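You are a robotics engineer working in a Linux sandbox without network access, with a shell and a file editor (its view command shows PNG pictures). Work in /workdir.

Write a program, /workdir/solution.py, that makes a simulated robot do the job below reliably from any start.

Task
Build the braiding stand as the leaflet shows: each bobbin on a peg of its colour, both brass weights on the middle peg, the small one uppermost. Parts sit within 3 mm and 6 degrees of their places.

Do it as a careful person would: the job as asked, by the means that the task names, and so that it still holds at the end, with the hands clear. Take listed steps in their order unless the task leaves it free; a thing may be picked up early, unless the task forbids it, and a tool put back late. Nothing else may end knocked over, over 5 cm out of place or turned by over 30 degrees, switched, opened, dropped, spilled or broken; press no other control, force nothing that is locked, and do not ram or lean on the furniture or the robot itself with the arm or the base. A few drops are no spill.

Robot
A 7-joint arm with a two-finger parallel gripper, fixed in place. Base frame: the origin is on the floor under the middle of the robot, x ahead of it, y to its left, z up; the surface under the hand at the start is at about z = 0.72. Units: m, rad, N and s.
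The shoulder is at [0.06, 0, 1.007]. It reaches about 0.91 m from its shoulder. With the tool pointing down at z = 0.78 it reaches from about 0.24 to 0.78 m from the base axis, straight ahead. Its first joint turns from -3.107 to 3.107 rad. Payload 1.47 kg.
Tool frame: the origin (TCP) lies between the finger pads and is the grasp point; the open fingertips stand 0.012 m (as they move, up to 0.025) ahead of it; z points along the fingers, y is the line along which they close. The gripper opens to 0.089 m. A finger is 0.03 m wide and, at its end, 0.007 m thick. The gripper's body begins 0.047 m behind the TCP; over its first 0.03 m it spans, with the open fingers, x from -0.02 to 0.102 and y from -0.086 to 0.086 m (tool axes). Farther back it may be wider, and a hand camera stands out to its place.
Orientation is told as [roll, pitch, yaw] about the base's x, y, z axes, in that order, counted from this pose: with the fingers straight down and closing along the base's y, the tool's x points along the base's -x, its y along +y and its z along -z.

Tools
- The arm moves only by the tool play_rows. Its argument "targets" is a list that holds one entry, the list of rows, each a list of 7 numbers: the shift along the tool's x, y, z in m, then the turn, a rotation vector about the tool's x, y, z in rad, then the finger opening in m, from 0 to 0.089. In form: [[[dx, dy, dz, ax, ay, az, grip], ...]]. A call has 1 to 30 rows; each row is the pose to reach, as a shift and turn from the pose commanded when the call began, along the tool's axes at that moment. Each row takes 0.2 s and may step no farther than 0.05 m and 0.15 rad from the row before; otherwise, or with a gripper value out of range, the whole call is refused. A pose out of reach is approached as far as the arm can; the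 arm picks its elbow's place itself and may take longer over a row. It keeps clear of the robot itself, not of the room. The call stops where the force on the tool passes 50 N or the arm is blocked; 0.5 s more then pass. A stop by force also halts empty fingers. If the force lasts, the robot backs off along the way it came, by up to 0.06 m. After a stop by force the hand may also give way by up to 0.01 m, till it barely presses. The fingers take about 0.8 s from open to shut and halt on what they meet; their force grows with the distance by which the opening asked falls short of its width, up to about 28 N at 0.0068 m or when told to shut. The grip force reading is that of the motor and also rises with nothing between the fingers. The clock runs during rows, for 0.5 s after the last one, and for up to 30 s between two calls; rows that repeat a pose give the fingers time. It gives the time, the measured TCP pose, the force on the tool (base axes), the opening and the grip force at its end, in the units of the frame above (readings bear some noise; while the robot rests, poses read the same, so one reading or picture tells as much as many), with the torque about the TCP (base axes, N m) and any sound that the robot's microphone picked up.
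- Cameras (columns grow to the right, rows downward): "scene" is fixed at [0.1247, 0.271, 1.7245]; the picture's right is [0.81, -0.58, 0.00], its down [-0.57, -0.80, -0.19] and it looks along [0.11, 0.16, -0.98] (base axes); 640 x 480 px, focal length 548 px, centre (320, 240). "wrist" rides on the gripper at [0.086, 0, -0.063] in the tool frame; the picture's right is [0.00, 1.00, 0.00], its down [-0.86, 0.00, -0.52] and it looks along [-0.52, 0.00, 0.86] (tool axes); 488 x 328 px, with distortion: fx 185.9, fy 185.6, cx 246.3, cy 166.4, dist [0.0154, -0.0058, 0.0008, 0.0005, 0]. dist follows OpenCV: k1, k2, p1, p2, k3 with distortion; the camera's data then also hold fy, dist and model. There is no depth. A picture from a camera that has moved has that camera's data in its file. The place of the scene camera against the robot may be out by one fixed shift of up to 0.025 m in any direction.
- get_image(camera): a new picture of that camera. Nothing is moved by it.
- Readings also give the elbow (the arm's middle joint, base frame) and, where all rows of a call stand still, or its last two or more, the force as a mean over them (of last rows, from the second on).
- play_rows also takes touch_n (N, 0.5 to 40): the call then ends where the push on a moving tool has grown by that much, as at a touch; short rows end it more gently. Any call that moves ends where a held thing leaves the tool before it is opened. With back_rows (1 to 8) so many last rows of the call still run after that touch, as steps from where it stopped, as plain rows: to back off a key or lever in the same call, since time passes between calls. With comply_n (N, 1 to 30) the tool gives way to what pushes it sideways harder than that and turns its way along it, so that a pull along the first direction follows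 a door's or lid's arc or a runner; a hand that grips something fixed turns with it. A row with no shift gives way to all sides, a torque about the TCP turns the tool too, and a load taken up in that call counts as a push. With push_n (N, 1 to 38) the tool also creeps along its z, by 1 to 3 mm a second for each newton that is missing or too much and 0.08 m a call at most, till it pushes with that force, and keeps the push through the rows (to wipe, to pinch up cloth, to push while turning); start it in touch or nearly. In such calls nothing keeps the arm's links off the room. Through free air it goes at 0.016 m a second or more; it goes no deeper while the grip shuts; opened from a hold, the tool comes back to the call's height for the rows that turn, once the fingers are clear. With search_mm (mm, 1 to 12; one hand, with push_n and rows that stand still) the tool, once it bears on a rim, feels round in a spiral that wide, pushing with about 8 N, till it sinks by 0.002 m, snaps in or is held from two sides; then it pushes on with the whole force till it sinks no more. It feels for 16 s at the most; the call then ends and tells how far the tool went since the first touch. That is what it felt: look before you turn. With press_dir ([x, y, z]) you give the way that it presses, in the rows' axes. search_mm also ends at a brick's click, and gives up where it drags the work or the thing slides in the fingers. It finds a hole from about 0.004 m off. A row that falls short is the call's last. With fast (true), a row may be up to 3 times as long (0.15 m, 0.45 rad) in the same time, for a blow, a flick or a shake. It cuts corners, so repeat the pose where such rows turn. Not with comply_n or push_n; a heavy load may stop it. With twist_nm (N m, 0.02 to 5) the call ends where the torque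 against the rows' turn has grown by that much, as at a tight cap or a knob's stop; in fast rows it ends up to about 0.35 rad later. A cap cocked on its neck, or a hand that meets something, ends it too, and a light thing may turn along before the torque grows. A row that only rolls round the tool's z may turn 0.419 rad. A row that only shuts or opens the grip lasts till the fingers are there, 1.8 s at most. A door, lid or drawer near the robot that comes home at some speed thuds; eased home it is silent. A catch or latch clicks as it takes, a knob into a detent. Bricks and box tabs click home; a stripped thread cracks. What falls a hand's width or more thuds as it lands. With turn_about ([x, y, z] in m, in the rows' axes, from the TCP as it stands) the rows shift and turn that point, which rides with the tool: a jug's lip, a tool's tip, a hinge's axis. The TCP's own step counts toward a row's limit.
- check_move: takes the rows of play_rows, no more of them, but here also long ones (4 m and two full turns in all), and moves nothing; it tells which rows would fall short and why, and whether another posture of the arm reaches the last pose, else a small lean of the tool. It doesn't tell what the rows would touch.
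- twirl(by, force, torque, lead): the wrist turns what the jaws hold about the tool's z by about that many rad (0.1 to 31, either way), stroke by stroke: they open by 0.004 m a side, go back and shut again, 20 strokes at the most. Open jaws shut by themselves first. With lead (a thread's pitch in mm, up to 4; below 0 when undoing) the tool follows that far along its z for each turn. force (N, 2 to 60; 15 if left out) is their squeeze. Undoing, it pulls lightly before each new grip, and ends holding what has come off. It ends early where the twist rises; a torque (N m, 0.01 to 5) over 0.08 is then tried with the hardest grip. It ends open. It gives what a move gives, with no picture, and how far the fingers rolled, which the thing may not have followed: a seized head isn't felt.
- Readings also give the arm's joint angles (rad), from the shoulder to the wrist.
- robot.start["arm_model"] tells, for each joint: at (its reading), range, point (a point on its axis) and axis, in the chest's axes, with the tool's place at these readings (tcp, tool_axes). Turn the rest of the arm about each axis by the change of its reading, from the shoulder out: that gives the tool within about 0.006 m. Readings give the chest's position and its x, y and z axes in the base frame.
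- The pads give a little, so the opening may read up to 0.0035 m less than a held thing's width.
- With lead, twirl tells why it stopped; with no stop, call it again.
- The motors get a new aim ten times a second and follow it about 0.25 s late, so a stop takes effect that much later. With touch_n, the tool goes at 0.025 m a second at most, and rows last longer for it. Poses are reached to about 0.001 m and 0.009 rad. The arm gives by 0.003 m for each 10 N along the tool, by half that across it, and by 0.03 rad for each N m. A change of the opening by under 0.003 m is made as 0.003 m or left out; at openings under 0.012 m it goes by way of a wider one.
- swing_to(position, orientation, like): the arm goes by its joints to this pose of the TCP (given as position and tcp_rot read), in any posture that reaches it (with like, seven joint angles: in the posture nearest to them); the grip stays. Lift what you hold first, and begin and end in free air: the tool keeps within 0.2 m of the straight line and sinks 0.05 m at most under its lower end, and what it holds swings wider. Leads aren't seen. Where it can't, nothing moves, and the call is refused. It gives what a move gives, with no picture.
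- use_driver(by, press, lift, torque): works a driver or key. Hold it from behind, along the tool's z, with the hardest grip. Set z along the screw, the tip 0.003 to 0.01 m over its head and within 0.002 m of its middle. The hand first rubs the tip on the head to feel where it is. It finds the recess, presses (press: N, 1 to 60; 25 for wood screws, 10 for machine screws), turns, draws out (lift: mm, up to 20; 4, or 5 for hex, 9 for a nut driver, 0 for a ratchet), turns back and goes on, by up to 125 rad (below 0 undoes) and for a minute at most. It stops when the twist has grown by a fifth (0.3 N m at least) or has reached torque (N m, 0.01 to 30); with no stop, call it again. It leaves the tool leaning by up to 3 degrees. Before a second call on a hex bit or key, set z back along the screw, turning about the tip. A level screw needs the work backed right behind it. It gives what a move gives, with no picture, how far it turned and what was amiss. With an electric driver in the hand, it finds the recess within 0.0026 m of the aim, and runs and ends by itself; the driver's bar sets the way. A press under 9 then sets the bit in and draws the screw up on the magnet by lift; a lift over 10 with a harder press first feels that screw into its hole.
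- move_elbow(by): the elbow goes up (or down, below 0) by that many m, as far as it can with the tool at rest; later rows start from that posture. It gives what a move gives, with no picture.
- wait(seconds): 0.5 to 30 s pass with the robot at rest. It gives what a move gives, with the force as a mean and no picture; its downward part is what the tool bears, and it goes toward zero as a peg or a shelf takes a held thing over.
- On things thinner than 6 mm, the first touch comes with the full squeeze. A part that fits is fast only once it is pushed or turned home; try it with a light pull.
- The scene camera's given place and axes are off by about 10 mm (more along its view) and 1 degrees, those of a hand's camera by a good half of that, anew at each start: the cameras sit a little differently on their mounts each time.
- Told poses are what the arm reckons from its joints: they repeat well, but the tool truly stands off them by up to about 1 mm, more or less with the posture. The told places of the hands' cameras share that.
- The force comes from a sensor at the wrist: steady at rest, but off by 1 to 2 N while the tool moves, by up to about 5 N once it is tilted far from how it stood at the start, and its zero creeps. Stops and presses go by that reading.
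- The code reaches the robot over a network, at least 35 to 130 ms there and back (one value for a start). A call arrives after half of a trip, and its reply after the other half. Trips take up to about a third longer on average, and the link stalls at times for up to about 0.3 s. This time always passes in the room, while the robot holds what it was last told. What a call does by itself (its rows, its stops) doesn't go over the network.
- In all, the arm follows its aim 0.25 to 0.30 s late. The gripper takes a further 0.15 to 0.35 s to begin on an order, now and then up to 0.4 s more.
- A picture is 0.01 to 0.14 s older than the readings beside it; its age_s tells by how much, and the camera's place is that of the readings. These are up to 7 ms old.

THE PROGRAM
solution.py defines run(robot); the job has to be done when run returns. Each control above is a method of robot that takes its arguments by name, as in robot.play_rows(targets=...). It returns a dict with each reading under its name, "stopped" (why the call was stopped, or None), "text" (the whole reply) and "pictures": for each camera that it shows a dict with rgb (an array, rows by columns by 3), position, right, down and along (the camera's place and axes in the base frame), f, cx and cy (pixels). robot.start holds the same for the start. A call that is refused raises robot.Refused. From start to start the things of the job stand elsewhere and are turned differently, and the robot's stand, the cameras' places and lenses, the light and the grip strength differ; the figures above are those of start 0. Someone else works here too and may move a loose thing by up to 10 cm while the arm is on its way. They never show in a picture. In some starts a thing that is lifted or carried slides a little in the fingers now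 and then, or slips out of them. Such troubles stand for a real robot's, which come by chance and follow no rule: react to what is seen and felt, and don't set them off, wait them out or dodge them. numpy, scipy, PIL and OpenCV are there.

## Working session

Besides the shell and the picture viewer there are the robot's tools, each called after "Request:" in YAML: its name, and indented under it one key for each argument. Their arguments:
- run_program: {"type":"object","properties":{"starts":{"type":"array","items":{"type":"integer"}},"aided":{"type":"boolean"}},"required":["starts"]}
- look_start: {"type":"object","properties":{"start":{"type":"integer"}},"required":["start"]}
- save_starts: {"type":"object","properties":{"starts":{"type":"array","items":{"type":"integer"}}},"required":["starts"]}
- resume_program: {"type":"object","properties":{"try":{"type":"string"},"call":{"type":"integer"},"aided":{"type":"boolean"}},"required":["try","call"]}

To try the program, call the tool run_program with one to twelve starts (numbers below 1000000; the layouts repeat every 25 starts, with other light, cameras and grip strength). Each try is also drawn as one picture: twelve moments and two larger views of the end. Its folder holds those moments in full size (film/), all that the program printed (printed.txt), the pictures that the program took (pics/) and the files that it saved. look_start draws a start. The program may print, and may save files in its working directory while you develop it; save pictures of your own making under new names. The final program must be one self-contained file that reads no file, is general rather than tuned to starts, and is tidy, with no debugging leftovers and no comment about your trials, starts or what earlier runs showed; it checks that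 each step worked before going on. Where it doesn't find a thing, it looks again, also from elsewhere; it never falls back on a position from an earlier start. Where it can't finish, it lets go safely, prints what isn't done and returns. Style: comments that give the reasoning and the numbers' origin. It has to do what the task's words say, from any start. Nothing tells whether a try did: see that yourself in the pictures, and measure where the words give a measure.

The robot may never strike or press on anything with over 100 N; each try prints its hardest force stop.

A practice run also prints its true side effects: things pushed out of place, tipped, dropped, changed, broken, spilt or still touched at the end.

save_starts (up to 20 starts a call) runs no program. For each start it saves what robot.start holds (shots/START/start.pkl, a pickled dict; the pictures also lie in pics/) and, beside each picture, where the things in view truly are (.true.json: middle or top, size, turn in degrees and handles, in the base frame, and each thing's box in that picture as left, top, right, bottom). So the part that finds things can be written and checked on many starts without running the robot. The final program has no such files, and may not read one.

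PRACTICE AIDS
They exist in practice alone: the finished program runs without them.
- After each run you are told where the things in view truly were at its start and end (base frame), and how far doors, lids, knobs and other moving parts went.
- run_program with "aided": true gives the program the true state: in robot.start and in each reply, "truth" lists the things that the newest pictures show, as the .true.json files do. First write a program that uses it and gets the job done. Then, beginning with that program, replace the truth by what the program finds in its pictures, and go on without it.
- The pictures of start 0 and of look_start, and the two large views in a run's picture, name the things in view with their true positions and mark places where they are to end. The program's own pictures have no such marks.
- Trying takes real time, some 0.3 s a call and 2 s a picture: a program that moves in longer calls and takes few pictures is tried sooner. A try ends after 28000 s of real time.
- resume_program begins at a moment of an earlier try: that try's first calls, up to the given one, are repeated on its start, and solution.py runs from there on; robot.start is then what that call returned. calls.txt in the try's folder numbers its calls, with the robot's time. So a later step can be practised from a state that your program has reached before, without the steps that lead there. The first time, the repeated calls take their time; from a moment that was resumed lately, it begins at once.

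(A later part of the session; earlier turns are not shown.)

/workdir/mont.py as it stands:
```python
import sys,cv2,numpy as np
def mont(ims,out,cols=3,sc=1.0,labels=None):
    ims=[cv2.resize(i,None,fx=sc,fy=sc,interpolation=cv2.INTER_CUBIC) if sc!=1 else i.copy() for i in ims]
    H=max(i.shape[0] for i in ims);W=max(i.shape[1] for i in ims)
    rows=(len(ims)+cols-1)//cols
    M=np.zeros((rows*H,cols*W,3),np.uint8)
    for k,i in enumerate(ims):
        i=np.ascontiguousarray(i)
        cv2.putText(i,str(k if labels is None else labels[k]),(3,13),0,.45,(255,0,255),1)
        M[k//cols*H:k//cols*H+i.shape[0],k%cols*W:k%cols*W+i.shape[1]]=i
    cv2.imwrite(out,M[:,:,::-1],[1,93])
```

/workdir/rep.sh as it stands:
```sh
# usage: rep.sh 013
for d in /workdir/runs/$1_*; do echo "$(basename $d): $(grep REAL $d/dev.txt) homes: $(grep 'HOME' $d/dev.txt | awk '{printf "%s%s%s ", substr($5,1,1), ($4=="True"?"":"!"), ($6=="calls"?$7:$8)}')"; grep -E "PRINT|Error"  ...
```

```bash
cd /workdir && cat src/f_job.py src/z_dev.py
```

```text
# ------------------------------------------------------------------- the job

HIGH = 1.03  # a height of the TCP that clears the leaflets and the finished stand
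LOOK_DOWN = 0.54  # the tilt at which the camera looks straight down


class Job:
    def __init__(self, robot):
        self.robot, self.arm, self.scene = robot, Arm(robot), Scene()
        self.mount = np.zeros(6)
        self.held = None  # a Thing, with its pose in the tool's frame
        self.origin = None  # the pose that it was taken from

    # ---- moving and looking

    def look(self):
        picture = self.robot.get_image(camera="wrist")["pictures"]["wrist"]
        return View(picture, self.arm.tool, self.arm.width, self.mount)

    def balls(self):
        balls = hand_balls(max(self.arm.width, self.arm.grip))
        if self.held:
            part = part_balls(self.held.shape)
            balls = np.vstack([balls, np.column_stack([self.held.pose.out(part[:, :3]), part[:, 3]])])
        return balls

    def go(self, goal):
        """Up, across and down, by the lowest way that is clear."""
        arm, balls = self.arm, self.balls()
        start, least, way = arm.tool, np.inf, None
        for rise, bulge in itertools.product((0, 0.02, 0.05, 0.09, 0.14, 0.2), (0, -0.06, 0.06, -0.12)):
            cost = 4 * rise + 3 * abs(bulge)
            if cost < least:
                z = max(start.p[2], goal.p[2]) + rise
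                up, over = (Pose(at_height(pose.p, z), pose.R) for pose in (start, goal))
                across = [up] + arm.arc(up, over, bulge)
                cost += 3 * self.scene.crowding(across, balls, margin=0.025).max() + max(map(arm.strain, across))
            if cost < least:  # a corner's pose comes twice, or the arm would cut it
                least, way = cost, arm.line(start, up) + across + [over] + arm.line(over, goal)
        arm.aim = start
        stopped = arm.play(way)
        if stopped:
            raise Trouble(f"the arm was stopped on its way: {stopped}")

    def view_from(self, radius, azimuth):
        self.go(Pose(at_height(self.arm.shoulder + radius * level(azimuth), HIGH), tool_axes(azimuth, LOOK_DOWN)))
        return self.look()

    def find_base(self):
        """Sweep to both sides till the base shows."""
        scene, known = self.scene, self.scene.base
        ahead = self.arm.azimuth(known.pose.p if known else self.arm.tool.p)
        for radius, aside in itertools.product((0.45, 0.33), (0, 0.5, -0.5, 1.0, -1.0, 1.5, -1.5)):
            view = self.view_from(radius, ahead + aside)
            for base in spot_base(view):
                if known:  # of four turns that look alike, the nearest keeps the colours right
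                    base.pose = max(alike(base.pose, BASE), key=lambda pose: pose.R[:, 0] @ known.pose.R[:, 0])
                scene.base = base
                # While the camera's place is uncertain, the base's height is left free.
                trial = replace(base)
                if fit(trial, [view], [0.01, 0.01, 0.01, 0, 0, 0.1], scene.built()[1:], reaches=(5, 3, 2)) > 0.55:
                    return
            scene.base = known
        raise Trouble("the base is not in sight")

    def survey(self):
        """Look over the table.  The first time, the base also calibrates the camera."""
        arm, scene = self.arm, self.scene
        arm.grip = OPEN
        first = not self.mount.any()
        if first:
            self.find_base()
        azimuth = arm.azimuth(scene.base.pose.p)
        views = [self.view_from(0.45, azimuth + aside) for aside in (0.6, 0, -0.6)]
        # Turning and tilting the hand tells the camera's shift from the base's place.
        for twist, tilt in ((-1.6, 0.44), (0, 0), (1.6, 0.44)):
            point = scene.base.pose.p - 0.03 * level(azimuth + twist)
            self.go(Pose(at_height(point, 0.98), tool_axes(azimuth + twist, tilt)))
            views.append(self.look())
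        if first:
            self.calibrate(views)
        else:
            scene.recount(views)
            if scene.follow_base(views) < 0.5:
                self.find_base()
                scene.follow_base(views)
                scene.recount(views)
        scene.leaflet = spot_leaflet(views, scene.base, azimuth) or scene.leaflet
        scene.take_stock(views)
        # Where parts are missing, look from nearer in and from farther out.
        for radius in (0.3, 0.6):
            if scene.missing():
                views += [self.view_from(radius, azimuth + aside) for aside in (0.7, 0, -0.7)]
                scene.take_stock(views)

    def calibrate(self, views):
        scene = self.scene
        if fit(scene.base, views, [0.02, 0.02, 0, 0, 0, 0.1], scene.built(), (9, 7, 5, 3, 2, 1.5, 1.5), self.mount) < 0.6:
            self.mount[:] = 0
            raise Trouble("the base's pattern doesn't match")
        for place in scene.places:
            if place.shape is BOBBIN:
                ring = scene.base.pose.out(circle(0.7 * DISC_RADIUS, BASE.height, 12, place.at)[0])
                place.colour = colour_at(views, lambda view: ring)

    # ---- choosing

    def cheapest(self, tools, opening, but=None):
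        costs = self.scene.crowding(tools, hand_balls(opening), but) + [self.arm.strain(tool) for tool in tools]
        return costs.min(), tools[costs.argmin()]

    def way_in(self, seat, shape, grip):
        """The best tool pose in which a part, held like that, has the pose `seat`."""
        return self.cheapest([pose @ grip for pose in alike(seat, shape)], grip_width(shape) + 0.012)

    def place_for(self, part):
        free = [place for place in self.scene.places if place.shape is part.shape and not place.filled]
        if part.shape is BOBBIN:
            free = [place for place in free if part.colour is not None and place.colour @ part.colour > 0.85]
        if not free:
            raise Trouble(f"no free place suits this {part.shape.name}")
        # The farthest first: it then doesn't stand in the way of the next.
        return max(free, key=lambda place: apart(self.scene.seat(place).p, part.pose.p))

    def next_part(self, shape):
        parts = [part for part in self.scene.loose if part.shape is shape]
        if not parts:
            raise Trouble(f"no {shape.name} is in sight")
        if shape is LEG:  # the nearest has a free way to the base
            return min(parts, key=lambda part: apart(part.pose.p, self.scene.base.pose.p))
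        # The farthest needs the most tilt, for which the base has room while it is empty.
        return max(parts, key=lambda part: self.arm.radius(part.pose.p))

    # ---- picking up

    def pick(self, part, place):
        arm, scene, shape = self.arm, self.scene, part.shape
        opening = min(grip_width(shape) + 0.018, OPEN)
        choices = []
        for grip, cost in grips(shape):
            here, tool = self.cheapest([pose @ grip for pose in alike(part.pose, shape)], opening, part)
            choices.append((cost + here + self.way_in(scene.seat(place), shape, grip)[0], tool, grip))
        _, tool, grip = min(choices, key=lambda choice: choice[0])
        part.pose = tool @ grip.inverse()
        arm.grip = opening
        self.go(tool.shifted(0.055 * UP))
        # Look from above, and again with the part between the fingers.
        self.follow(part, 0.006)
        tool = part.pose @ grip
        arm.reach(Pose(at_height(tool.p, arm.tool.p[2] - 0.005), tool.R))
        if arm.shift((tool.p[2] - arm.tool.p[2]) * UP, step=0.01, touch_n=6):
            raise Trouble(f"the fingers met something beside the {shape.name}")
        self.follow(part, 0.003)
        if np.linalg.norm((part.pose @ grip).p - arm.tool.p) > 0.0015:
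            arm.reach(part.pose @ grip)
        hold = arm.tool.inverse() @ part.pose
        hold.p[1] = grip.inverse().p[1]  # closing centres it between the pads
        arm.set_grip(0)
        if abs(arm.width - grip_width(shape)) > 0.004:
            raise Trouble(f"the fingers didn't close on the {shape.name}")
        scene.loose.remove(part)
        self.held, self.origin = Thing(shape, hold, part.colour, hold.into([0, 0, 0.01])), part.pose
        stopped = arm.shift(0.045 * UP, step=0.012)
        if stopped:
            raise Trouble(f"the {shape.name} didn't come up: {stopped}")

    def follow(self, part, within):
        views, others = [self.look()], self.scene.things()
        if part.shape is TOP:
            share = fit(part, views, [0.002, 0.002, 0.001, 0.015, 0.015, 0.02], others, (6, 4, 2.5, 1.5))
        else:
            share = locate(part, views, others, within)
        if share < 0.4:
            raise Trouble(f"the {part.shape.name} is not where it was")

    # ---- putting in place

    def in_hand(self):
        return self.arm.tool @ self.held.pose

    def check_hold(self):
        if abs(self.arm.width - grip_width(self.held.shape)) > 0.005:
            raise Trouble(f"the {self.held.shape.name} slipped out of the fingers")

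    def measure_held(self, view):
        """Fit the held part where it should be, and where it might have slid to."""
        spin = float(self.held.shape is TOP)
        fits = []
        for slid in (False, True):
            part = replace(self.held, pose=self.in_hand())
            if slid:  # the pads leave it free along x and z, and to turn about y
                search(part, [view], [0.005, 0, 0.012, 0, 0.2, 0.06 * spin], count=4000)
            share = fit(part, [view], [0.002, 0.001, 0.002 if slid else 0.0005, 0.005, 0.015, 0.02 * spin])
            fits.append((share - 0.12 * slid, part))
        share, part = max(fits, key=lambda pair: pair[0])
        if share < 0.35:
            raise Trouble(f"the {part.shape.name} has shifted in the fingers")
        self.held.pose = self.arm.tool.inverse() @ part.pose
        return part

    def measure(self):
        """Fit base and held part in one picture, so that the camera's errors cancel."""
        self.check_hold()
        view = self.look()
        part = self.measure_held(view)
        if self.scene.follow_base([view], part) < 0.45:
            raise Trouble("the base is not where it was")
        if part.shape is TOP:
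            self.scene.follow_legs(view, part)

    def nearest(self, seat):
        """The seat's pose that the held part reaches with the least turning."""
        now = self.in_hand()
        if self.held.shape is TOP:
            return max(alike(seat, TOP), key=lambda pose: pose.R[:, 0] @ now.R[:, 0])
        return Pose(seat.p, turn(np.cross(now.R[:, 2], seat.R[:, 2])) @ now.R)

    def line_up(self, place):
        """Bring the held part 5 mm over its fit; returns its pose when home."""
        for _ in range(4):
            if place.shape is TOP:  # over its place, it hides the stand
                self.check_hold()
                self.measure_held(self.look())
            else:
                self.measure()
            seat = self.nearest(self.scene.seat(place))
            hover = seat.shifted((place.lead + 0.005) * UP)
            near = np.linalg.norm(hover.p - self.in_hand().p) < 0.003
            self.arm.reach(hover @ self.held.pose.inverse(), still=2)
            if near:
                break
        return seat

    def put(self, place):
        arm, scene = self.arm, self.scene
        tool = self.way_in(scene.seat(place), place.shape, self.held.pose.inverse())[1]
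        tool = tool.shifted((place.lead + 0.025) * UP)
        if place.shape is TOP:  # first look at the legs, past the top's rim
            self.go(tool.shifted(0.02 * UP + 0.13 * np.sign(self.held.pose.p[1]) * tool.R[:, 1]))
            self.measure()
        self.go(tool)
        # A chamfer catches within 1.5 mm, so tries 2 mm apart leave no gap.
        for aside in [np.zeros(3)] * 2 + [0.002 * level(k * np.pi / 3) for k in range(6)]:
            seat = self.line_up(place)
            if self.press_home(seat.shifted(aside), place.lead):
                break
            # It stands on the rim, which tells how far it has slid in the fingers.
            slid = self.in_hand().p[2] - seat.p[2] - place.lead
            if 0.0015 < abs(slid) < 0.015:
                self.held.pose = arm.tool.inverse() @ self.in_hand().shifted(-slid * UP)
            arm.shift((seat.p[2] + place.lead + 0.005 - self.in_hand().p[2]) * UP, step=0.005, still=1)
        else:
            raise Trouble(f"the {place.shape.name} doesn't go into its fit")
        self.release()
        if not scene.sits(place, [self.look()], seat):
            raise Trouble(f"the {place.shape.name} doesn't sit in its place")
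        place.filled = True

    def press_home(self, seat, lead):
        """Lower the part into its fit.  A chamfer pushes it towards the middle: follow that push."""
        arm = self.arm
        error = (seat.p - self.in_hand().p) * [1, 1, 0]
        if np.linalg.norm(error) > 0.0007:  # a row lands up to 1 mm off
            arm.shift(error, still=2)
        rest = arm.force
        for _ in range(7):
            # 7 N is well over the sensor's error, and too little to drag the base far.
            arm.shift((seat.p[2] - 0.001 - self.in_hand().p[2]) * UP, step=0.002, touch_n=7)
            self.check_hold()
            if self.in_hand().p[2] - seat.p[2] < 0.0015:
                return True
            arm.shift(-0.002 * UP, still=3)
            push = arm.force - rest
            aside = np.hypot(*push[:2])
            if aside > max(0.4, 0.15 * push[2]):
                arm.shift(0.0006 * push * [1, 1, 0] / aside + 0.002 * UP, still=1)
            elif push[2] > 1.2:
                break
        # A part that is well into its fit and binds there slides home once it is let go.
        return self.in_hand().p[2] - seat.p[2] < lead - 0.009

    def release(self):
        self.held = None
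        self.arm.set_grip(self.arm.width + 0.012)
        self.arm.shift(0.05 * UP, step=0.012, still=1)

    # ---- the whole

    def put_back(self):
        """Set a part that is still held down where it came from."""
        arm = self.arm
        if self.held and arm.width > 0.005:
            shape = self.held.shape
            arm.shift(0.03 * UP, step=0.012)
            tool = self.way_in(self.origin, shape, self.held.pose.inverse())[1]
            self.go(tool.shifted(0.04 * UP))
            if shape is LEG:
                arm.shift(-0.017 * UP, still=2)
                self.press_home(self.origin, TENON)
            else:
                arm.shift(-0.05 * UP, step=0.003, touch_n=4)
        self.release()

    def build(self):
        troubles = 0
        stale = True
        while troubles < 8:
            try:
                if stale:
                    self.survey()
                    stale = False
                todo = [place for place in self.scene.places if not place.filled]
                if not todo:
                    break
                part = self.next_part(todo[0].shape)
                place = self.place_for(part)
                self.pick(part, place)
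                self.put(place)
            except Trouble as trouble:
                print(f"Looking again: {trouble}.")
                troubles += 1
                stale = True
                self.put_back()
        self.arm.shift(max(0.0, HIGH - self.arm.tool.p[2]) * UP)


def run(robot):
    Job(robot).build()


# ---- dev logging tail
import pickle as _pk, traceback as _tb, sys as _sys
_LOG=[]; _TXT=[]; _S={}
def _say(*a): _TXT.append('%6.1f '%_S.get('t',0)+' '.join(str(x) for x in a))
def _mm(v): return np.round(np.asarray(v)*1e3,1).tolist()
class _Proxy:
    def __init__(s,r): s._r=r; s.start=r.start; s.Refused=r.Refused; s.n=0
    def __getattr__(s,n):
        f=getattr(s._r,n)
        def g(**k):
            d=f(**k); s.n+=1; _S['t']=d.get('time',_S.get('t',0))
            who='<'.join(x.name for x in reversed(_tb.extract_stack()[-5:-1]) if not x.name.startswith('_') and x.name not in('play','g'))
            if n=='get_image':
                j=_S['job']; _S['truth']=d.get('truth')
                _LOG.append(dict(tag=who,pic=d['pictures']['wrist'],p=j.arm.tool.p,R=j.arm.tool.R,w=j.arm.width,truth=d.get('truth'),mount=j.mount.copy(),call=s.n,
                  held=j.held and (j.held.shape.name,j.held.pose.p,j.held.pose.R),base=j.scene.base and (j.scene.base.pose.p,j.scene.base.pose.R),filled=[p.filled for p in j.scene.places],loose=[(t.shape.name,t.pose.p,t.pose.R) for t in j.scene.loose]))
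                _say('#%d PIC %d'%(s.n,len(_LOG)-1),who)
                if j.held and d.get('truth'):
                    nm={'large weight':'large','small weight':'small','leg':' leg'}.get(j.held.shape.name,j.held.shape.name); c=j.in_hand().out(UP*j.held.shape.height/2)
                    ts=[t for t in d['truth'] if nm in t['name']]
                    if ts: t=min(ts,key=lambda t:np.linalg.norm(t['centre']-c)); _say('     true held - believed',_mm(t['centre']-c),'tilt',t['tilt'],t['name'])
            elif 'position' in d:
                _say('#%d'%s.n,n if n!='play_rows' else len(k['targets'][0]),who,_mm(d['position']),'F',np.round(d.get('mean force',d['wrist_force']),1).tolist(),'w',round(d['gripper_width']*1e3,1),('q '+str(np.round(d['joint angles'],1).tolist())) if 'go' in who or n!='play_rows' else '',('STOP '+d['stopped'][:70]) if d['stopped'] else '',[v for kk,v in d.items() if 'sound' in kk] or '')
            return d
        return g
_fit=fit
def fit(thing,views,*a,**k):
    p=thing.pose; r=_fit(thing,views,*a,**k); who=_sys._getframe(1).f_code.co_name
    if len(views)==1 or thing.shape is BASE: _say('     fit',thing.shape.name,who,round(r,2),'moved',_mm(thing.pose.p-p.p),'turn',_mm(turn_between(p.R,thing.pose.R)))
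    return r
_ts=Scene.take_stock
def _take(s,*a,**k):
    r=_ts(s,*a,**k); _say('STOCK',[(t.shape.name[:3],*np.round(t.pose.p[:2],3).tolist()) for t in s.loose]); return r
Scene.take_stock=_take
_pick=Job.pick
def _pk2(s,part,*a): _say('==== PICK',part.shape.name,_mm(part.pose.p),'r',round(s.arm.radius(part.pose.p),2)); return _pick(s,part,*a)
Job.pick=_pk2
_ch=Job.cheapest
_ph=Job.press_home
def _ph2(s,seat,*a):
    _say('  == PRESS seat',_mm(seat.p),'tilt',round(np.pi-s.arm.tool.lean(),2),'twist',round(wrap(heading_of(s.arm.tool.R)-s.arm.azimuth(s.arm.tool.p)),2)); n=s.robot.n
    r=_ph(s,seat,*a); _say('  == HOME',r,s.held.shape.name,'calls',s.robot.n-n,'off',_mm(s.in_hand().p-seat.p)); return r
Job.press_home=_ph2
_mh=Job.measure_held
def _mh2(s,*a):
    h=s.held.pose; r=_mh(s,*a); d=h.inverse()@s.held.pose; _say('     held change',_mm(d.out(s.held.pivot)-s.held.pivot),_mm(Rotation.from_matrix(d.R).as_rotvec())); return r
Job.measure_held=_mh2
import time as _time
_T0=_time.time()
_init=Job.__init__
def _init2(s,r): _init(s,r); _S['job']=s
Job.__init__=_init2
_print=print
def print(*a): _say('PRINT',*a); _print(str(a[0])[:110])
_run=run
def run(robot):
    try: _run(_Proxy(robot))
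    except Exception: _say(_tb.format_exc()); _print(_tb.format_exc()[-600:])
    finally:
        _say('REAL',round(_time.time()-_T0),'CPU',round(_time.process_time()))
        open('dev.txt','w').write('\n'.join(_TXT)+'\n'); _pk.dump(_LOG,open('log.pkl','wb'))
```

```bash
cd /workdir && sh rep.sh 013; cat show.py dev.py
```

```text
013_start1:  501.2 REAL 618 CPU 33 homes: l1 s5 b2 b1 b1 b1 b1 b1 b1 b2 l1 l2 l6 l2 t1 
 281.1 PRINT Looking again: the bobbin didn't come up: stopped in row 4: the held thing left the tool; the commanded pose is now the measured one.
013_start2:  518.7 REAL 636 CPU 29 homes: l21 s2 b2 b1 b1 b1 b1 b1 b5 b1 l1 l2 l1 l4 t2 
 459.1 PRINT Looking again: the arm was stopped on its way: stopped in row 4: the held thing left the tool; the commanded pose is now the measured one
013_start24:  596.8 REAL 720 CPU 53 homes: l4 s1 b22 b5 b1 b1 b4 b1 b2 b6 l2 l2 l1 l1 t1 
 264.9 PRINT Looking again: the bobbin is not where it was.
 514.3 PRINT Looking again: the leg is not where it was.
013_start3:  484.9 REAL 644 CPU 23 homes: l1 s1 b5 b2 b1 b2 b2 b1 b1 b10 l4 l5 l1 l4 t1 
 168.2 PRINT Looking again: the bobbin is not where it was.
from dev import *
SH={s.name:s for s in (LARGE,SMALL,BOBBIN,LEG,TOP)}
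def loadrun(r):
    import glob
    d=glob.glob(f'/workdir/runs/{r}*')[0]; L=pickle.load(open(d+'/log.pkl','rb')); m=L[-1]['mount']
    return L,[View(l['pic'],Pose(l['p'],l['R']),l['w'],m) for l in L]
def scene_of(l):
    sc=Scene(); sc.base=Thing(BASE,Pose(*l['base']))
    for p,f in zip(sc.places,l['filled']): p.filled=f
    sc.loose=[Thing(SH[n],Pose(p,R)) for n,p,R in l['loose']]
    return sc
def held_of(l): return Thing(SH[l['held'][0]],Pose(l['p'],l['R'])@Pose(*l['held'][1:]))
if __name__=='__main__':
    L,V=loadrun(sys.argv[1]); idx=[int(a) for a in sys.argv[3:]]; sc=float(sys.argv[2])
    mont([L[i]['pic']['rgb'] for i in idx],'v/a.jpg',3 if sc<1.3 else 2,sc,idx)
import pickle,time,sys
from mont import mont
exec(''.join(open(f'/workdir/src/{n}.py').read() for n in ('a_head','b_shapes','c_view','c2_find','d_arm','e_scene','f_job')))
STARTS=(1,2,4,13,18,31,44,45)
def load(s,mount=None):
    L=pickle.load(open(f'/workdir/runs/011_start{s}/log.pkl','rb'))
    mount=np.zeros(6) if mount is None else mount
    V=[View(l['pic'],Pose(l['p'],l['R']),l['w'],mount) for l in L]
    return L,V
def tru(l,name): return [t for t in l['truth'] if name in t['name']]
def draw(v,things,others=(),sc=3,crop=None,edges=None):
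    im=v.rgb*(.6+.4*v.clear[...,None]); im=cv2.resize(np.clip(im,0,255).astype(np.uint8),None,fx=sc,fy=sc,interpolation=cv2.INTER_CUBIC)
    allp=[]
    for t in things:
        p,tg=v.outline(t,others)
        if not len(p): continue
        uv=v.project(t.pose.out(p)); allp.append(uv)
        for q in uv: cv2.circle(im,tuple(((q+.5)*sc-.5).round().astype(int)),1,(255,0,255),-1)
        if edges:
            e,n,f=v.edges(t.pose.out(p),tg@t.pose.R.T,edges)
            for q in e[f]: cv2.circle(im,tuple(((q+.5)*sc-.5).round().astype(int)),1,(0,255,255),-1)
    if crop and allp:
        a=np.vstack(allp); c=(a.min(0)+a.max(0))/2*sc; h=crop*sc//2
        im=cv2.getRectSubPix(im,(2*h,2*h),tuple(map(float,c.round()+.5)))
    return im
```

View /workdir/start0/pics/000_scene.png

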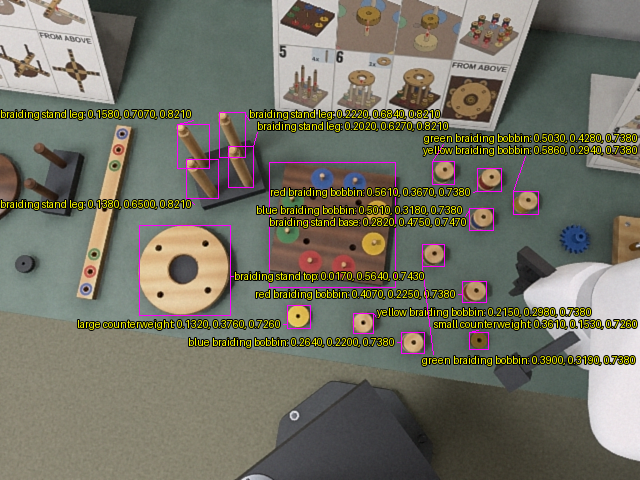

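```bash
cd /workdir && grep -n -B14 -A32 "PRINT" runs/013_start1/dev.txt | cut -c1-210
```

```text
283- 268.5 #152 1 set_grip<release<put [469.7, 389.6, 778.4] F [0.2, -0.2, 0.3] w 43.5   
284- 270.3 #153 6 shift<release<put [469.7, 389.5, 827.0] F [0.2, -0.3, 0.1] w 43.5   
285- 270.3 #154 PIC 49 look<put<build<run
286- 270.3      fit bobbin sits 0.85 moved [0.4, -0.1, -0.1] turn [0.0, -0.0, -0.0]
287- 270.3 ==== PICK bobbin [364.6, 182.5, 720.0] r 0.36
288- 274.5 #155 14 go<pick [363.3, 180.9, 803.6] F [0.6, -0.6, -0.1] w 51.7 q [0.3, -0.1, 0.5, 2.8, 1.3, 0.0, -1.3]  
289- 274.5 #156 PIC 50 look<follow<pick
290- 274.5      fit bobbin locate 0.79 moved [-0.8, -0.2, -0.0] turn [0.0, -0.0, 0.0]
291- 275.4 #157 1 reach<pick [362.7, 181.1, 799.6] F [0.1, -0.3, -0.1] w 51.7   
292- 278.0 #158 5 shift<pick [362.5, 180.9, 748.9] F [-0.1, -0.2, 0.2] w 51.7   
293- 278.0 #159 PIC 51 look<follow<pick
294- 278.0      fit bobbin locate 0.63 moved [0.0, 0.2, 0.0] turn [0.0, -0.0, 0.0]
295- 279.5 #160 1 set_grip<pick [363.0, 180.5, 749.1] F [-0.1, -0.4, 0.4] w 33.6   
296- 281.1 #161 4 shift<pick [363.0, 180.9, 794.5] F [0.0, -0.1, 0.0] w 0.0  STOP stopped in row 4: the held thing left the tool; the commanded pose is  
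297: 281.1 PRINT Looking again: the bobbin didn't come up: stopped in row 4: the held thing left the tool; the commanded pose is now the measured one.
298- 282.5 #162 1 set_grip<release<put_back [362.9, 180.9, 794.4] F [0.0, -0.3, 0.0] w 12.0   
299- 284.3 #163 6 shift<release<put_back [363.0, 180.9, 845.2] F [0.2, -0.6, 0.1] w 12.0   
300- 289.7 #164 24 go<view_from<survey [126.1, 445.4, 1029.0] F [-0.2, -0.1, 0.1] w 88.8 q [0.5, -0.7, 0.8, 2.4, 0.8, 0.8, -0.6]  
301- 289.7 #165 PIC 52 look<view_from<survey<build
302- 293.2 #166 14 go<view_from<survey [367.2, 330.5, 1028.7] F [0.2, -0.7, -0.1] w 88.8 q [0.1, -0.6, 0.7, 2.5, 0.7, 0.7, -0.5]  
303- 293.2 #167 PIC 53 look<view_from<survey<build
304- 296.7 #168 14 go<view_from<survey [498.5, 97.7, 1031.4] F [0.1, -0.6, 0.2] w 88.8 q [-0.4, -0.5, 0.5, 2.5, 0.5, 0.6, -0.4]  
305- 296.7 #169 PIC 54 look<view_from<survey<build
306- 300.6 #170 16 go<survey<build [371.6, 378.0, 979.3] F [0.0, -0.5, 0.1] w 88.8 q [-0.9, -0.9, 1.5, 1.9, 0.5, 1.3, 1.3]  
307- 300.6 #171 PIC 55 look<survey<build<run
308- 305.6 #172 22 go<survey<build [371.5, 336.0, 980.3] F [-0.0, -0.2, 0.2] w 88.8 q [-0.5, -0.2, 1.3, 2.0, 0.2, 1.2, -0.2]  
309- 305.6 #173 PIC 56 look<survey<build<run
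310- 310.5 #174 21 go<survey<build [414.8, 336.8, 979.6] F [0.1, -0.1, 0.3] w 88.8 q [-0.3, 0.2, 0.9, 1.9, 0.3, 1.2, -1.9]  
311- 310.5 #175 PIC 57 look<survey<build<run
312- 310.5      fit base follow_base 0.79 moved [0.1, 0.4, -0.0] turn [-0.0, -0.0, 1.1]
313- 310.5 STOCK [('top', 0.105, 0.438), ('leg', 0.296, 0.525), ('leg', 0.291, 0.616), ('leg', 0.339, 0.568), ('leg', 0.249, 0.573), ('bob', 0.37, 0.065), ('bob', 0.362, 0.184)]
314- 310.5 ==== PICK bobbin [362.1, 184.0, 720.0] r 0.35
315- 321.4 #176 24 go<pick [360.9, 183.9, 804.2] F [0.1, -0.4, 0.2] w 51.9 q [-0.2, -0.2, 1.0, 2.8, 1.4, 0.1, -1.3]  
316- 321.4 #177 PIC 58 look<follow<pick
317- 321.4      fit bobbin locate 0.82 moved [-0.4, -0.2, -0.0] turn [0.0, -0.0, 0.0]
318- 322.4 #178 1 reach<pick [361.1, 182.6, 799.4] F [0.1, -0.1, 0.2] w 51.9   
319- 325.0 #179 5 shift<pick [361.0, 182.6, 749.6] F [0.1, -0.1, 0.3] w 51.9   
320- 325.0 #180 PIC 59 look<follow<pick
321- 325.0      fit bobbin locate 0.66 moved [-0.1, -0.1, 0.0] turn [0.0, 0.0, 0.0]
322- 327.0 #181 1 set_grip<pick [360.9, 182.4, 749.6] F [0.0, -0.4, 0.3] w 32.8   
323- 328.5 #182 4 shift<pick [360.9, 182.1, 794.5] F [-0.1, -0.4, -0.5] w 32.8   
324- 332.8 #183 15 go<put<build [357.6, 281.8, 820.2] F [-0.3, -0.3, -0.4] w 32.8 q [-0.7, -0.9, 1.7, 2.5, 0.7, 0.7, 1.1]  
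325- 332.8 #184 PIC 60 look<measure<line_up<put
326- 332.8      true held - believed [0.4, -1.2, 0.4] tilt 0 red braiding bobbin
327- 332.8      fit bobbin measure_held 0.55 moved [0.2, -0.9, 0.2] turn [1.2, 1.8, 0.0]
328- 332.8      fit bobbin measure_held 0.57 moved [-0.4, -0.6, -0.3] turn [5.0, 9.4, 0.0]
329- 332.8      held change [0.7, -0.6, 0.2] [-0.0, 2.1, 0.0]
```

```bash
cd /workdir && grep -n -B12 -A30 "PRINT" runs/013_start2/dev.txt | cut -c1-210
```

```text
503- 445.7      fit leg sits 0.79 moved [-0.6, 0.1, -0.1] turn [0.0, 0.0, -0.0]
504- 445.7 ==== PICK top [289.5, 252.3, 730.9] r 0.34
505- 450.4 #276 20 go<pick [299.4, 205.8, 814.6] F [0.7, -0.7, 0.3] w 77.1 q [0.2, -0.3, 0.6, 2.8, -0.0, 0.5, 0.6]  
506- 450.4 #277 PIC 80 look<follow<pick
507- 450.4      fit top follow 0.68 moved [0.2, -1.0, 0.3] turn [3.7, 9.7, -0.5]
508- 451.4 #278 1 reach<pick [299.8, 203.6, 809.4] F [0.5, -0.5, 0.7] w 77.1   
509- 454.0 #279 6 shift<pick [299.4, 204.0, 759.7] F [0.6, -0.8, 0.6] w 77.1   
510- 454.0 #280 PIC 81 look<follow<pick
511- 454.0      fit top follow 0.45 moved [0.1, -0.0, 0.5] turn [0.2, -6.2, -0.3]
512- 456.3 #281 1 set_grip<pick [299.2, 203.9, 759.8] F [0.5, -0.6, 0.6] w 58.2   
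513- 457.7 #282 4 shift<pick [299.2, 203.6, 805.0] F [0.5, -0.8, -1.7] w 58.2   
514- 459.1 #283 18 go<put<build [299.7, 204.2, 911.5] F [0.4, -0.5, 0.6] w 0.0 q [0.3, -0.6, 0.5, 2.7, 0.1, 0.9, 0.4] STOP stopped in row 4: the held thing left the tool; the commanded pose is  
515: 459.1 PRINT Looking again: the arm was stopped on its way: stopped in row 4: the held thing left the tool; the commanded pose is now the measured one.
516- 460.3 #284 1 set_grip<release<put_back [299.9, 204.4, 911.6] F [0.5, -0.7, 0.3] w 12.2   
517- 462.2 #285 6 shift<release<put_back [300.2, 204.1, 961.5] F [0.6, -0.5, 0.4] w 12.2   
518- 465.4 #286 13 go<view_from<survey [441.1, 238.8, 1030.4] F [0.6, 0.2, -0.1] w 89.0 q [0.4, -0.5, 0.2, 2.5, 0.2, 0.6, -0.1]  
519- 465.4 #287 PIC 82 look<view_from<survey<build
520- 468.9 #288 14 go<view_from<survey [510.3, -19.5, 1029.5] F [0.4, -0.4, 0.5] w 89.0 q [-0.0, -0.4, -0.0, 2.5, -0.0, 0.5, -0.0]  
521- 468.9 #289 PIC 83 look<view_from<survey<build
522- 472.3 #290 13 go<view_from<survey [420.0, -268.6, 1029.7] F [0.5, -1.4, 1.3] w 89.0 q [-0.4, -0.5, -0.2, 2.5, -0.2, 0.6, 0.1]  
523- 472.3 #291 PIC 84 look<view_from<survey<build
524- 476.2 #292 16 go<survey<build [483.6, 12.5, 979.3] F [1.0, -1.4, 1.0] w 89.0 q [-0.5, -0.1, 0.8, 2.1, -0.4, 1.3, 2.0]  
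525- 476.2 #293 PIC 85 look<survey<build<run
526- 481.3 #294 22 go<survey<build [451.3, -17.2, 980.1] F [0.8, 0.0, 0.1] w 89.0 q [-0.2, -0.3, 0.2, 2.3, 0.0, 1.1, -0.0]  
527- 481.3 #295 PIC 86 look<survey<build<run
528- 486.2 #296 21 go<survey<build [480.2, -47.5, 979.6] F [0.0, 0.9, -1.4] w 89.0 q [-0.1, -0.1, -0.3, 2.1, 0.4, 1.3, -2.0]  
529- 486.2 #297 PIC 87 look<survey<build<run
530- 486.2      fit base follow_base 0.62 moved [-0.6, 0.1, -0.0] turn [-0.0, 0.0, 2.5]
531- 486.2 STOCK [('top', 0.295, 0.229)]
532- 486.2 ==== PICK top [295.2, 229.5, 733.1] r 0.33
533- 493.2 #298 24 go<pick [307.2, 180.8, 812.3] F [0.7, 0.2, 0.2] w 77.4 q [-0.1, -0.4, 0.9, 2.8, 0.4, 0.6, 0.1]  
534- 493.2 #299 PIC 88 look<follow<pick
535- 493.2      fit top follow 0.69 moved [0.5, -0.6, 0.3] turn [2.0, 16.8, -1.7]
536- 494.2 #300 1 reach<pick [309.0, 179.3, 807.4] F [0.3, 0.0, 0.2] w 77.4   
537- 496.8 #301 6 shift<pick [308.7, 179.1, 755.9] F [0.6, 0.2, 0.2] w 77.4   
538- 496.8 #302 PIC 89 look<follow<pick
539- 496.8      fit top follow 0.45 moved [-0.1, -0.2, 0.2] turn [1.8, -7.5, -0.7]
540- 499.1 #303 1 set_grip<pick [308.9, 179.1, 756.1] F [0.8, 0.0, 0.4] w 58.2   
541- 500.6 #304 4 shift<pick [308.6, 178.9, 801.4] F [0.7, -0.1, -1.9] w 58.2   
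542- 504.6 #305 17 go<put<build [475.4, 59.9, 978.3] F [0.9, -0.3, -1.9] w 57.9 q [-0.4, -0.2, 0.5, 2.2, 0.1, 1.1, -0.0]  
543- 504.6 #306 PIC 90 look<measure<put<build
544- 504.6      true held - believed [0.1, 1.0, -0.5] tilt 1 braiding stand top
545- 504.6      fit top measure_held 0.57 moved [-1.3, 0.1, 0.4] turn [-8.3, 4.4, 15.4]
```

```bash
cd /workdir && grep -n -B8 -A3 "PRINT" runs/013_start24/dev.txt | cut -c1-210; grep STOCK runs/013_start24/dev.txt; grep -B8 -A3 "PRINT" runs/013_start3/dev.txt | cut -c1-210; grep STOCK runs/013_start3/dev.txt
```

```text
217- 258.9 #133 1 set_grip<release<put [511.7, 496.2, 772.0] F [-0.4, -0.4, 1.0] w 45.6   
218- 260.8 #134 6 shift<release<put [511.7, 495.8, 822.3] F [0.2, 0.0, 0.0] w 45.6   
219- 260.8 #135 PIC 37 look<put<build<run
220- 260.8      fit bobbin sits 0.9 moved [-0.0, -0.6, -0.2] turn [0.0, -0.0, 0.0]
221- 260.8 ==== PICK bobbin [539.6, 298.7, 720.0] r 0.56
222- 264.9 #136 16 go<pick [538.6, 297.8, 805.5] F [-0.2, 0.7, 0.2] w 51.7 q [-1.6, -0.7, 2.1, 2.1, 1.3, 0.5, -0.8]  
223- 264.9 #137 PIC 38 look<follow<pick
224- 264.9      fit bobbin locate 0.07 moved [-0.0, 0.9, -0.0] turn [0.0, 0.0, 0.0]
225: 264.9 PRINT Looking again: the bobbin is not where it was.
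226- 266.2 #138 1 set_grip<release<put_back [538.4, 297.6, 804.6] F [0.1, 0.8, -0.4] w 63.5   
227- 268.1 #139 6 shift<release<put_back [538.2, 297.6, 855.0] F [-0.1, 0.8, -0.7] w 63.5   
228- 274.6 #140 28 go<view_from<survey [92.8, 450.0, 1030.3] F [-0.3, 0.2, -0.2] w 88.5 q [0.6, -0.7, 0.8, 2.4, 0.8, 0.8, -0.6]  
--
505- 509.1 #288 1 set_grip<release<put [374.0, 472.6, 890.3] F [0.9, 0.1, 1.2] w 30.4   
506- 510.9 #289 6 shift<release<put [374.2, 472.3, 940.2] F [1.5, 0.3, -0.2] w 30.4   
507- 510.9 #290 PIC 84 look<put<build<run
508- 510.9      fit leg sits 0.78 moved [-0.4, -0.2, 0.1] turn [0.0, 0.0, -0.0]
509- 510.9 ==== PICK leg [263.0, 692.7, 728.0] r 0.72
510- 514.3 #291 13 go<pick [262.9, 693.9, 948.6] F [1.1, 0.3, 0.2] w 36.5 q [-1.3, -0.8, 2.4, 1.3, 0.6, 0.8, -0.3]  
511- 514.3 #292 PIC 85 look<follow<pick
512- 514.3      fit leg locate 0.34 moved [0.1, -0.5, -0.0] turn [-0.0, -0.0, -0.0]
513: 514.3 PRINT Looking again: the leg is not where it was.
514- 515.6 #293 1 set_grip<release<put_back [262.7, 693.0, 948.5] F [1.2, 0.3, 0.1] w 48.3   
515- 517.5 #294 6 shift<release<put_back [262.8, 693.1, 998.1] F [1.5, 0.0, -0.1] w 48.3   
516- 521.3 #295 16 go<view_from<survey [92.1, 449.1, 1030.0] F [1.2, -0.2, 0.1] w 88.5 q [-0.9, 0.6, 2.5, 2.5, -0.6, 0.7, 0.5]  
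  31.4 STOCK [('top', 0.188, 0.547), ('leg', 0.329, 0.63), ('leg', 0.272, 0.668), ('leg', 0.361, 0.68), ('leg', 0.263, 0.695), ('bob', 0.601, 0.331), ('bob', 0.621, 0.245), ('bob', 0.54, 0.298), ('bob', 0.59, 0.155), ('bob', 0.254, 0.36), ('bob', 0.481, 0.242), ('bob', 0.535, 0.21), ('lar', 0.357, 0.262), ('sma', 0.433, 0.197)]
  52.5 STOCK [('top', 0.188, 0.547), ('leg', 0.329, 0.63), ('leg', 0.272, 0.668), ('leg', 0.361, 0.681), ('leg', 0.263, 0.695), ('bob', 0.601, 0.332), ('bob', 0.59, 0.155), ('bob', 0.481, 0.242), ('bob', 0.255, 0.36), ('bob', 0.621, 0.246), ('bob', 0.54, 0.299), ('bob', 0.535, 0.21), ('lar', 0.357, 0.262), ('sma', 0.433, 0.197)]
  82.2 STOCK [('top', 0.188, 0.547), ('leg', 0.329, 0.63), ('leg', 0.272, 0.667), ('leg', 0.362, 0.68), ('leg', 0.306, 0.718), ('bob', 0.601, 0.332), ('bob', 0.767, 0.493), ('bob', 0.59, 0.155), ('bob', 0.621, 0.246), ('bob', 0.255, 0.36), ('bob', 0.54, 0.299), ('bob', 0.481, 0.242), ('bob', 0.535, 0.21), ('lar', 0.357, 0.262), ('sma', 0.433, 0.197)]
 296.0 STOCK [('top', 0.188, 0.547), ('leg', 0.329, 0.63), ('leg', 0.272, 0.668), ('leg', 0.361, 0.681), ('leg', 0.263, 0.693), ('bob', 0.59, 0.155), ('bob', 0.481, 0.242), ('bob', 0.254, 0.36), ('bob', 0.535, 0.209), ('bob', 0.596, 0.251)]
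 542.5 STOCK [('top', 0.188, 0.547), ('leg', 0.304, 0.729)]
 161.2 #98 1 set_grip<release<put [587.8, 134.8, 771.9] F [-0.2, -0.1, 1.8] w 45.5   
 163.0 #99 6 shift<release<put [588.2, 134.3, 822.1] F [-0.5, 0.1, 0.5] w 45.5   
 163.0 #100 PIC 31 look<put<build<run
 163.0      fit bobbin sits 0.74 moved [0.2, 0.1, -0.2] turn [0.0, -0.0, 0.0]
 163.0 ==== PICK bobbin [405.0, -258.5, 720.0] r 0.43
 168.2 #101 22 go<pick [402.8, -256.8, 804.0] F [-0.8, 0.5, 0.3] w 51.5 q [-0.4, 0.1, -0.2, 2.7, -0.1, -0.0, 0.2]  
 168.2 #102 PIC 32 look<follow<pick
 168.2      fit bobbin locate 0.21 moved [-0.2, -0.0, -0.0] turn [0.0, -0.0, -0.0]
 168.2 PRINT Looking again: the bobbin is not where it was.
 169.4 #103 1 set_grip<release<put_back [402.5, -256.7, 803.7] F [-0.6, 0.2, 0.6] w 63.5   
 171.3 #104 6 shift<release<put_back [403.3, -256.9, 854.5] F [-0.5, 0.3, 0.3] w 63.5   
 177.9 #105 30 go<view_from<survey [378.0, 320.3, 1028.0] F [0.0, 0.1, 0.0] w 88.5 q [0.5, -0.5, 0.3, 2.5, 0.3, 0.6, -0.2]  
  30.3 STOCK [('top', 0.284, 0.332), ('leg', 0.501, 0.254), ('leg', 0.501, 0.322), ('leg', 0.56, 0.253), ('leg', 0.562, 0.321), ('bob', 0.369, -0.178), ('bob', 0.459, -0.129), ('bob', 0.405, -0.258), ('bob', 0.316, 0.083), ('bob', 0.534, -0.089), ('bob', 0.58, -0.238), ('bob', 0.529, -0.158), ('bob', 0.308, -0.191), ('lar', 0.334, 0.011), ('sma', 0.364, -0.078)]
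 199.2 STOCK [('top', 0.284, 0.333), ('leg', 0.501, 0.254), ('leg', 0.56, 0.253), ('leg', 0.501, 0.322), ('leg', 0.562, 0.321), ('bob', 0.316, 0.083), ('bob', 0.461, -0.222), ('bob', 0.369, -0.178), ('bob', 0.459, -0.129), ('bob', 0.308, -0.192)]
```

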